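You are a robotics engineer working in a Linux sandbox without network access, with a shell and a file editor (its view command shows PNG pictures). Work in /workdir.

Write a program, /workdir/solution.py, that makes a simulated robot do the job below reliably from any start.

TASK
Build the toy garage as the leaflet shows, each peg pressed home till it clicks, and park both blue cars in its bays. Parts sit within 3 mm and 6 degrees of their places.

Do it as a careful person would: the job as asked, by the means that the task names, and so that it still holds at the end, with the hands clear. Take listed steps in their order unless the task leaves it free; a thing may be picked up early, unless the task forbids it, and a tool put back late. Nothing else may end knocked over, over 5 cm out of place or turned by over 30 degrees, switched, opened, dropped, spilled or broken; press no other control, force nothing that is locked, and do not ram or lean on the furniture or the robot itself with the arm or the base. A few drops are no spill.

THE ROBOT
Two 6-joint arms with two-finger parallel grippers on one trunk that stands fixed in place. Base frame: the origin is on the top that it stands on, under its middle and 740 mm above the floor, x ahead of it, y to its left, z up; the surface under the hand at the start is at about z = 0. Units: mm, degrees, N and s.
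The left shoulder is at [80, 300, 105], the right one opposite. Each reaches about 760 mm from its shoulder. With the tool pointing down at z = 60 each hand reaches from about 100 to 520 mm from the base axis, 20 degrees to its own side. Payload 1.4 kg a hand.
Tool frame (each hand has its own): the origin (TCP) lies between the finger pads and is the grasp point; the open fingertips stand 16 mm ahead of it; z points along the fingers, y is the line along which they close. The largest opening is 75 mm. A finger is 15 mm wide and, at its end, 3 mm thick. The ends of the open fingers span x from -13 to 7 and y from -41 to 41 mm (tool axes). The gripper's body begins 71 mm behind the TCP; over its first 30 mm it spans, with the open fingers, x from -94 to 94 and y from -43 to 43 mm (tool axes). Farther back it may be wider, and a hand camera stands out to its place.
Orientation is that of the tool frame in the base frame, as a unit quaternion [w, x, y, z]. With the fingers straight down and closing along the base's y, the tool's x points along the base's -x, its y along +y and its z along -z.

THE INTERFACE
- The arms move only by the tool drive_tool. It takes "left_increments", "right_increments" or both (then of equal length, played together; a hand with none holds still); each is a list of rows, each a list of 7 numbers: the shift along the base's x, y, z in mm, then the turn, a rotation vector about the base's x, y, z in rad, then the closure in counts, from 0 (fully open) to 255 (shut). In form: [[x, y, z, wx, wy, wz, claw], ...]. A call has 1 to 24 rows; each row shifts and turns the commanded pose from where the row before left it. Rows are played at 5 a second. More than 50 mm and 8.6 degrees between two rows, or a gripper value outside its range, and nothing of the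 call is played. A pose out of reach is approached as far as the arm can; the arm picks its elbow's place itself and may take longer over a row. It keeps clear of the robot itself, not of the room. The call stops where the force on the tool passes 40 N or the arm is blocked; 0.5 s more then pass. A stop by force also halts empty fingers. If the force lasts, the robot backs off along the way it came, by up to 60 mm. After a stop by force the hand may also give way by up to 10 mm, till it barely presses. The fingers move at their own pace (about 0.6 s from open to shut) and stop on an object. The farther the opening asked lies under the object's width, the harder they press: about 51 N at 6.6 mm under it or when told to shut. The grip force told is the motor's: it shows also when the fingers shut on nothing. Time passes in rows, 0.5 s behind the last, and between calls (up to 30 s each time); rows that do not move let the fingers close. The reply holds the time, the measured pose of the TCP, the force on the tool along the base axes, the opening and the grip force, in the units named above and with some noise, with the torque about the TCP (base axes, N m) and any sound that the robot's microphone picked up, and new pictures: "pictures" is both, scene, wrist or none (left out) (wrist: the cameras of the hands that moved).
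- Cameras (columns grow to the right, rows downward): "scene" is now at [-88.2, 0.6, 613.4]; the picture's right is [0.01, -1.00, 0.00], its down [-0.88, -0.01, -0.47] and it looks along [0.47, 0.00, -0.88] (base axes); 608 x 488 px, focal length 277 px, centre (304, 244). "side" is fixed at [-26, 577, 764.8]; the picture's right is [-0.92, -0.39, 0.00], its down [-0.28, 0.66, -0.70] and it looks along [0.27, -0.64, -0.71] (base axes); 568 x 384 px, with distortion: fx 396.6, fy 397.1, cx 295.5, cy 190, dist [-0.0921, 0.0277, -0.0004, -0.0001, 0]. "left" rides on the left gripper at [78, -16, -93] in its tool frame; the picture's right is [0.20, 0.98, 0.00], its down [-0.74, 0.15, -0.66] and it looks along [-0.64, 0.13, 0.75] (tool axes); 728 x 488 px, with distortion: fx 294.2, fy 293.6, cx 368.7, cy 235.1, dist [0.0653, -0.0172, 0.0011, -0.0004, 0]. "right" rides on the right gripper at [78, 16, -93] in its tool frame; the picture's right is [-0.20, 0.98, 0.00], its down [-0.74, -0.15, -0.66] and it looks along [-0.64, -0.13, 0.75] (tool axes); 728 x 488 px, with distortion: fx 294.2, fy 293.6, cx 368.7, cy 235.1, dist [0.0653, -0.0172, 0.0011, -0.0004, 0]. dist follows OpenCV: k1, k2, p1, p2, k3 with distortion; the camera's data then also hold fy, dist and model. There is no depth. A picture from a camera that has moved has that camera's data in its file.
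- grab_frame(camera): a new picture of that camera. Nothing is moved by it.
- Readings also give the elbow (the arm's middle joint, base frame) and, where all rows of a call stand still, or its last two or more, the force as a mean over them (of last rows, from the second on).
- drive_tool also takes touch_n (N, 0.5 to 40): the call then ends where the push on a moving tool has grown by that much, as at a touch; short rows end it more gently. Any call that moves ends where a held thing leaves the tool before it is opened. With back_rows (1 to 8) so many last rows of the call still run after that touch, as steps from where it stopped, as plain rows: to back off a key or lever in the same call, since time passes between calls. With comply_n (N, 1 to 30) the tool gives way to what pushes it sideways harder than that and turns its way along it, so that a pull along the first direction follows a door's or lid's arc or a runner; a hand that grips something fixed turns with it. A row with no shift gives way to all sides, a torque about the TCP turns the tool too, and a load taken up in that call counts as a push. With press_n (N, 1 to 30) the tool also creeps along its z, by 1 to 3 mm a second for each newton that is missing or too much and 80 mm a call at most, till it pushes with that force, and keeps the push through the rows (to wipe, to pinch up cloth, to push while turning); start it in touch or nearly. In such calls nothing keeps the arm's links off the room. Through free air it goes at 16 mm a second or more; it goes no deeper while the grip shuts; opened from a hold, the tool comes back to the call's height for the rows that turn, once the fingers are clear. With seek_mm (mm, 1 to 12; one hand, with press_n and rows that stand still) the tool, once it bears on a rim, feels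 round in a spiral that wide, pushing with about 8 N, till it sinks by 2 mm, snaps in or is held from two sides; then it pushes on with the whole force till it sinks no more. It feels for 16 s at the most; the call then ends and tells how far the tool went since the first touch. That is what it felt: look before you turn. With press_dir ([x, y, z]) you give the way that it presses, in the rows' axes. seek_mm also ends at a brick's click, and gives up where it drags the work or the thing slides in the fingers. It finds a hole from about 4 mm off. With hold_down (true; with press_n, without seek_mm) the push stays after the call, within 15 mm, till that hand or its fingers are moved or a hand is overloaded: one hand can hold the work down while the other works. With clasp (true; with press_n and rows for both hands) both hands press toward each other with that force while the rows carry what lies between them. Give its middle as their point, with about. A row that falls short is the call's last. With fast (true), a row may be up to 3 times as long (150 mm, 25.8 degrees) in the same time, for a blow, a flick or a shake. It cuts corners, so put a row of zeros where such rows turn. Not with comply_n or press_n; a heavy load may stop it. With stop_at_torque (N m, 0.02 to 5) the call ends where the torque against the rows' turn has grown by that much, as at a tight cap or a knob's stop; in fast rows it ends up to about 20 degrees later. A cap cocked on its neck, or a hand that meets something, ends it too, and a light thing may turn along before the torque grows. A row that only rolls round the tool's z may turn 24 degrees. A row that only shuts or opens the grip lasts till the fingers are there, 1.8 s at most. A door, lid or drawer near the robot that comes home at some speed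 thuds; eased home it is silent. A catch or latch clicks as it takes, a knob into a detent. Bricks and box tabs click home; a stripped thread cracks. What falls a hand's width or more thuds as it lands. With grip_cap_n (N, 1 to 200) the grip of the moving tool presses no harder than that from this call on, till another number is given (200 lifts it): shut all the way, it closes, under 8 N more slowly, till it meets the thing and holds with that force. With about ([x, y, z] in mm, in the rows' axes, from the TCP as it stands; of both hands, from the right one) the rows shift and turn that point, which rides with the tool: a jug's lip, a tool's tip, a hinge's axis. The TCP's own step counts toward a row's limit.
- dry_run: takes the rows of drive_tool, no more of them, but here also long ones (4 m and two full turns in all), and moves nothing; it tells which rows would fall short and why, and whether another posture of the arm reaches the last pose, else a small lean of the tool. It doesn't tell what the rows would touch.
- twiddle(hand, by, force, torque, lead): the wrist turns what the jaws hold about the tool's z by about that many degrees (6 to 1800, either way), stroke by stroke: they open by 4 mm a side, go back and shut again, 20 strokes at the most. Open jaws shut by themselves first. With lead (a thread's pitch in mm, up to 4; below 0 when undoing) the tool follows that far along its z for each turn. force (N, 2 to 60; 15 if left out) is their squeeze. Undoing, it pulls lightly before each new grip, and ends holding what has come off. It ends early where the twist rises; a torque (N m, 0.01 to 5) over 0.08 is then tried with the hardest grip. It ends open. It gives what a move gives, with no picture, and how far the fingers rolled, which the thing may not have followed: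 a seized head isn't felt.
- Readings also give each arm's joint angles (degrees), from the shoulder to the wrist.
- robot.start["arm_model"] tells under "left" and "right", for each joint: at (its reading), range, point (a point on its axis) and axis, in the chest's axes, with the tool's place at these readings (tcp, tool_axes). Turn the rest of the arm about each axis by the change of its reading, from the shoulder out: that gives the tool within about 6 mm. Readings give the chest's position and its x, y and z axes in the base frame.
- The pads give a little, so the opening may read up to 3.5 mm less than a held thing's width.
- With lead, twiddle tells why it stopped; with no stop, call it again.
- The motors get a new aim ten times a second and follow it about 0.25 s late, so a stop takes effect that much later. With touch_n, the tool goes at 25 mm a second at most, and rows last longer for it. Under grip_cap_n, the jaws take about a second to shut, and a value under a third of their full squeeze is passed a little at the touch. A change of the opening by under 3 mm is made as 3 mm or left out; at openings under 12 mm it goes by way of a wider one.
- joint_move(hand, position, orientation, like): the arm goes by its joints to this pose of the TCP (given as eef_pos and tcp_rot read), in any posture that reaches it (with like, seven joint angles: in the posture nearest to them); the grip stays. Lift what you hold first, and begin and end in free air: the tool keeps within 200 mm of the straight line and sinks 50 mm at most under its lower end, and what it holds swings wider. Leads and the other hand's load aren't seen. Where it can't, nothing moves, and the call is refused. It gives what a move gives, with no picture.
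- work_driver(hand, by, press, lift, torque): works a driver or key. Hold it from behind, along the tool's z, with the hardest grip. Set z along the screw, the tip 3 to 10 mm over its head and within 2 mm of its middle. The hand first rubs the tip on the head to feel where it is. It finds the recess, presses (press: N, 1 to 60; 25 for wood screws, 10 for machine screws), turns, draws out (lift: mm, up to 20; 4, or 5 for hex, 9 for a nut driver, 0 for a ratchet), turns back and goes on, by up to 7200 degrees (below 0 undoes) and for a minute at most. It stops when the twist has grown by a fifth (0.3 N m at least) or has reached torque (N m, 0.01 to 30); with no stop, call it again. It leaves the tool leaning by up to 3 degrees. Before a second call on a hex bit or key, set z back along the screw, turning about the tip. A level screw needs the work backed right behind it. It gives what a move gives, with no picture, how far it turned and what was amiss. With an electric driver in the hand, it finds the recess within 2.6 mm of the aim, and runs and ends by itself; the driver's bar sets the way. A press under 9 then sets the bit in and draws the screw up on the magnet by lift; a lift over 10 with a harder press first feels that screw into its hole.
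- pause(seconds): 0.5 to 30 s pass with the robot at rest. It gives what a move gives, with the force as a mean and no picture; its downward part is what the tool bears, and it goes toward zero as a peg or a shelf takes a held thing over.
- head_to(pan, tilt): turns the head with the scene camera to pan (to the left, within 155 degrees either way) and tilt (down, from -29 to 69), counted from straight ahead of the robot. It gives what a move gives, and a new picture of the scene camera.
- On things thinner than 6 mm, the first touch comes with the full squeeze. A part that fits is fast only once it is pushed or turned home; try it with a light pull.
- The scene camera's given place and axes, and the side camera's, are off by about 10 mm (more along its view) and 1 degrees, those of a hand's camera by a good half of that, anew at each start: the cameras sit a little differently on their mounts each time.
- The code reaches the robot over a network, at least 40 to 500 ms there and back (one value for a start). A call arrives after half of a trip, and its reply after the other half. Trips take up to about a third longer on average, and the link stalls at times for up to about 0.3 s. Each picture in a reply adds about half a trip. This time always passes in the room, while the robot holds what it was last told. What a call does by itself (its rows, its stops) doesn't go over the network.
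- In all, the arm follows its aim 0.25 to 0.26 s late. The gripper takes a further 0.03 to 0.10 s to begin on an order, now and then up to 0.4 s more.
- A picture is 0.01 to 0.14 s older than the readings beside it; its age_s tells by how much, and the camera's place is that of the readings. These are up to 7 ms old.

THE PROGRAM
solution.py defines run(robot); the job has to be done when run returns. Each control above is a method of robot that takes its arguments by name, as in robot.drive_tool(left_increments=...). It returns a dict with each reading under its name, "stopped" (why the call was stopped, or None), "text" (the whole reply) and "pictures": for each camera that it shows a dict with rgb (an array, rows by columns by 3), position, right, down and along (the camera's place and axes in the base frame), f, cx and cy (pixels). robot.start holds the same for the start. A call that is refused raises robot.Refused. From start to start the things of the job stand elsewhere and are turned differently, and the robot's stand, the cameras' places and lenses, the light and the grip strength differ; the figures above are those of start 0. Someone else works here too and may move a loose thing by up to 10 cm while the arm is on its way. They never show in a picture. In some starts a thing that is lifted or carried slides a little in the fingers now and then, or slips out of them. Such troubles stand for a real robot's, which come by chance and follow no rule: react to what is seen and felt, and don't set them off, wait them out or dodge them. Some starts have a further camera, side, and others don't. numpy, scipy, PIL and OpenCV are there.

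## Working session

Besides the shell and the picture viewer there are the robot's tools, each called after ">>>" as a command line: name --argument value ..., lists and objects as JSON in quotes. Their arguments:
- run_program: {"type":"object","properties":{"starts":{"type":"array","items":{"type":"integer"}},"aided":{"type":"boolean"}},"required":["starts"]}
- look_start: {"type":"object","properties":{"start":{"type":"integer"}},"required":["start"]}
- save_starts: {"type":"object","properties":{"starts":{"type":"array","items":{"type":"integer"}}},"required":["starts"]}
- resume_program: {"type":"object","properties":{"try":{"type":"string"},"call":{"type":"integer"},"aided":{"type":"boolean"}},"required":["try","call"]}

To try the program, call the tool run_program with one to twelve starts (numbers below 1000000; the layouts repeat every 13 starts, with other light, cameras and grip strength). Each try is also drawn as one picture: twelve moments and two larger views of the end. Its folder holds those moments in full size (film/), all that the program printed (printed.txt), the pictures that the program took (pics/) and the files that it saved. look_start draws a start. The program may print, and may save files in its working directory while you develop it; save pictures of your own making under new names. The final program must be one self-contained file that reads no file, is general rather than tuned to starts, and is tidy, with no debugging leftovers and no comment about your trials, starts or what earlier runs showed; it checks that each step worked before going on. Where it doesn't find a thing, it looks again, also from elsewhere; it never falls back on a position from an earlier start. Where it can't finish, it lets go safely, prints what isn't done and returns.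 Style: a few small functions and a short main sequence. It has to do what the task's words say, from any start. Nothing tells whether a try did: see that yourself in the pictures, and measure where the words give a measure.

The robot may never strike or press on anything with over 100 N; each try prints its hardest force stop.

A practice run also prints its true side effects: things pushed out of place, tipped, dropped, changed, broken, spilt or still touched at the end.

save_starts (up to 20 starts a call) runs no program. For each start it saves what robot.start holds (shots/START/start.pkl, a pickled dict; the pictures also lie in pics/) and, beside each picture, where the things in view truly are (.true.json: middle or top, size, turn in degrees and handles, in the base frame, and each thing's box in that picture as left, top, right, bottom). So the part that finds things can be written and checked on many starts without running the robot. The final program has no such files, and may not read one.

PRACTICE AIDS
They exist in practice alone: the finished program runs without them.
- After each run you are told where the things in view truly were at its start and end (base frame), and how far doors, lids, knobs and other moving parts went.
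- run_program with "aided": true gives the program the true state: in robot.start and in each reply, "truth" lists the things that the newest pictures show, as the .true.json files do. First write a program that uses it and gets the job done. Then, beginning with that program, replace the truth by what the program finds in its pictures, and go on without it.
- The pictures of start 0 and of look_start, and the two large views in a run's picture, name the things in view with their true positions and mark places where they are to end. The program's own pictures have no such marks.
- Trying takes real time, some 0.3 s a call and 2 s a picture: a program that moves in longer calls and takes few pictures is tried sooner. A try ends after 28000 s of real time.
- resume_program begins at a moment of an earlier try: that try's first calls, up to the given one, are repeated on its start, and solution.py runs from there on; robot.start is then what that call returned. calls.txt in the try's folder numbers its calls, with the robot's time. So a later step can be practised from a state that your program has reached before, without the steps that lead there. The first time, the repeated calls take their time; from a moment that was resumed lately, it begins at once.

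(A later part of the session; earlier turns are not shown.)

View /workdir/tmp/mrest.png

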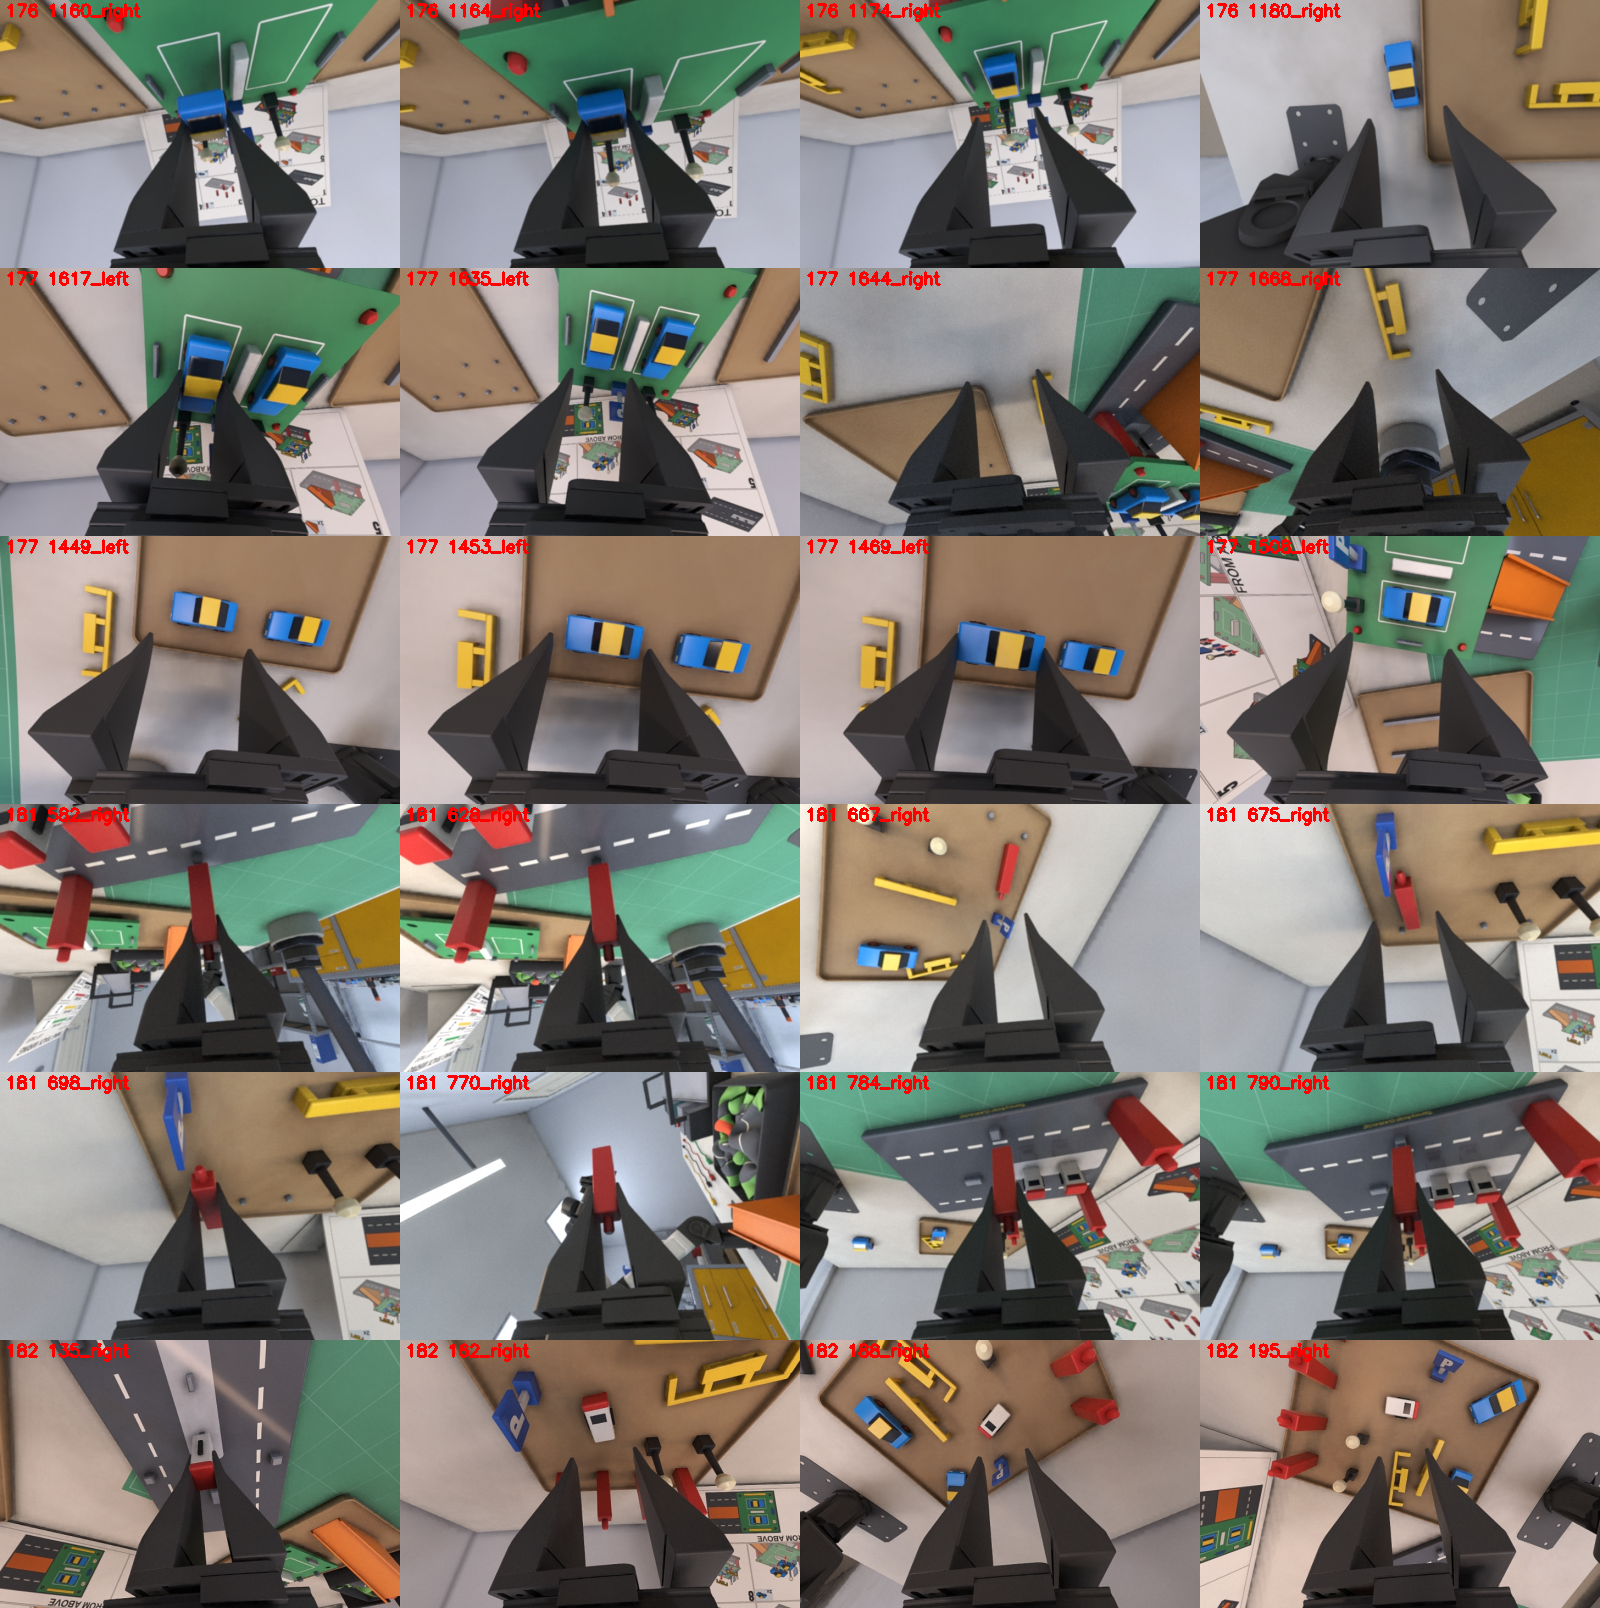

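```bash
cd /workdir; cmp solution.py runs/053_start182/solution.py && cmp solution.py tmp/final_053.py && echo "same file as tried"; grep -c "dbg\|pickle\|imwrite\|truth" solution.py; wc -l solution.py
```

```text
same file as tried
0
2202 solution.py
```

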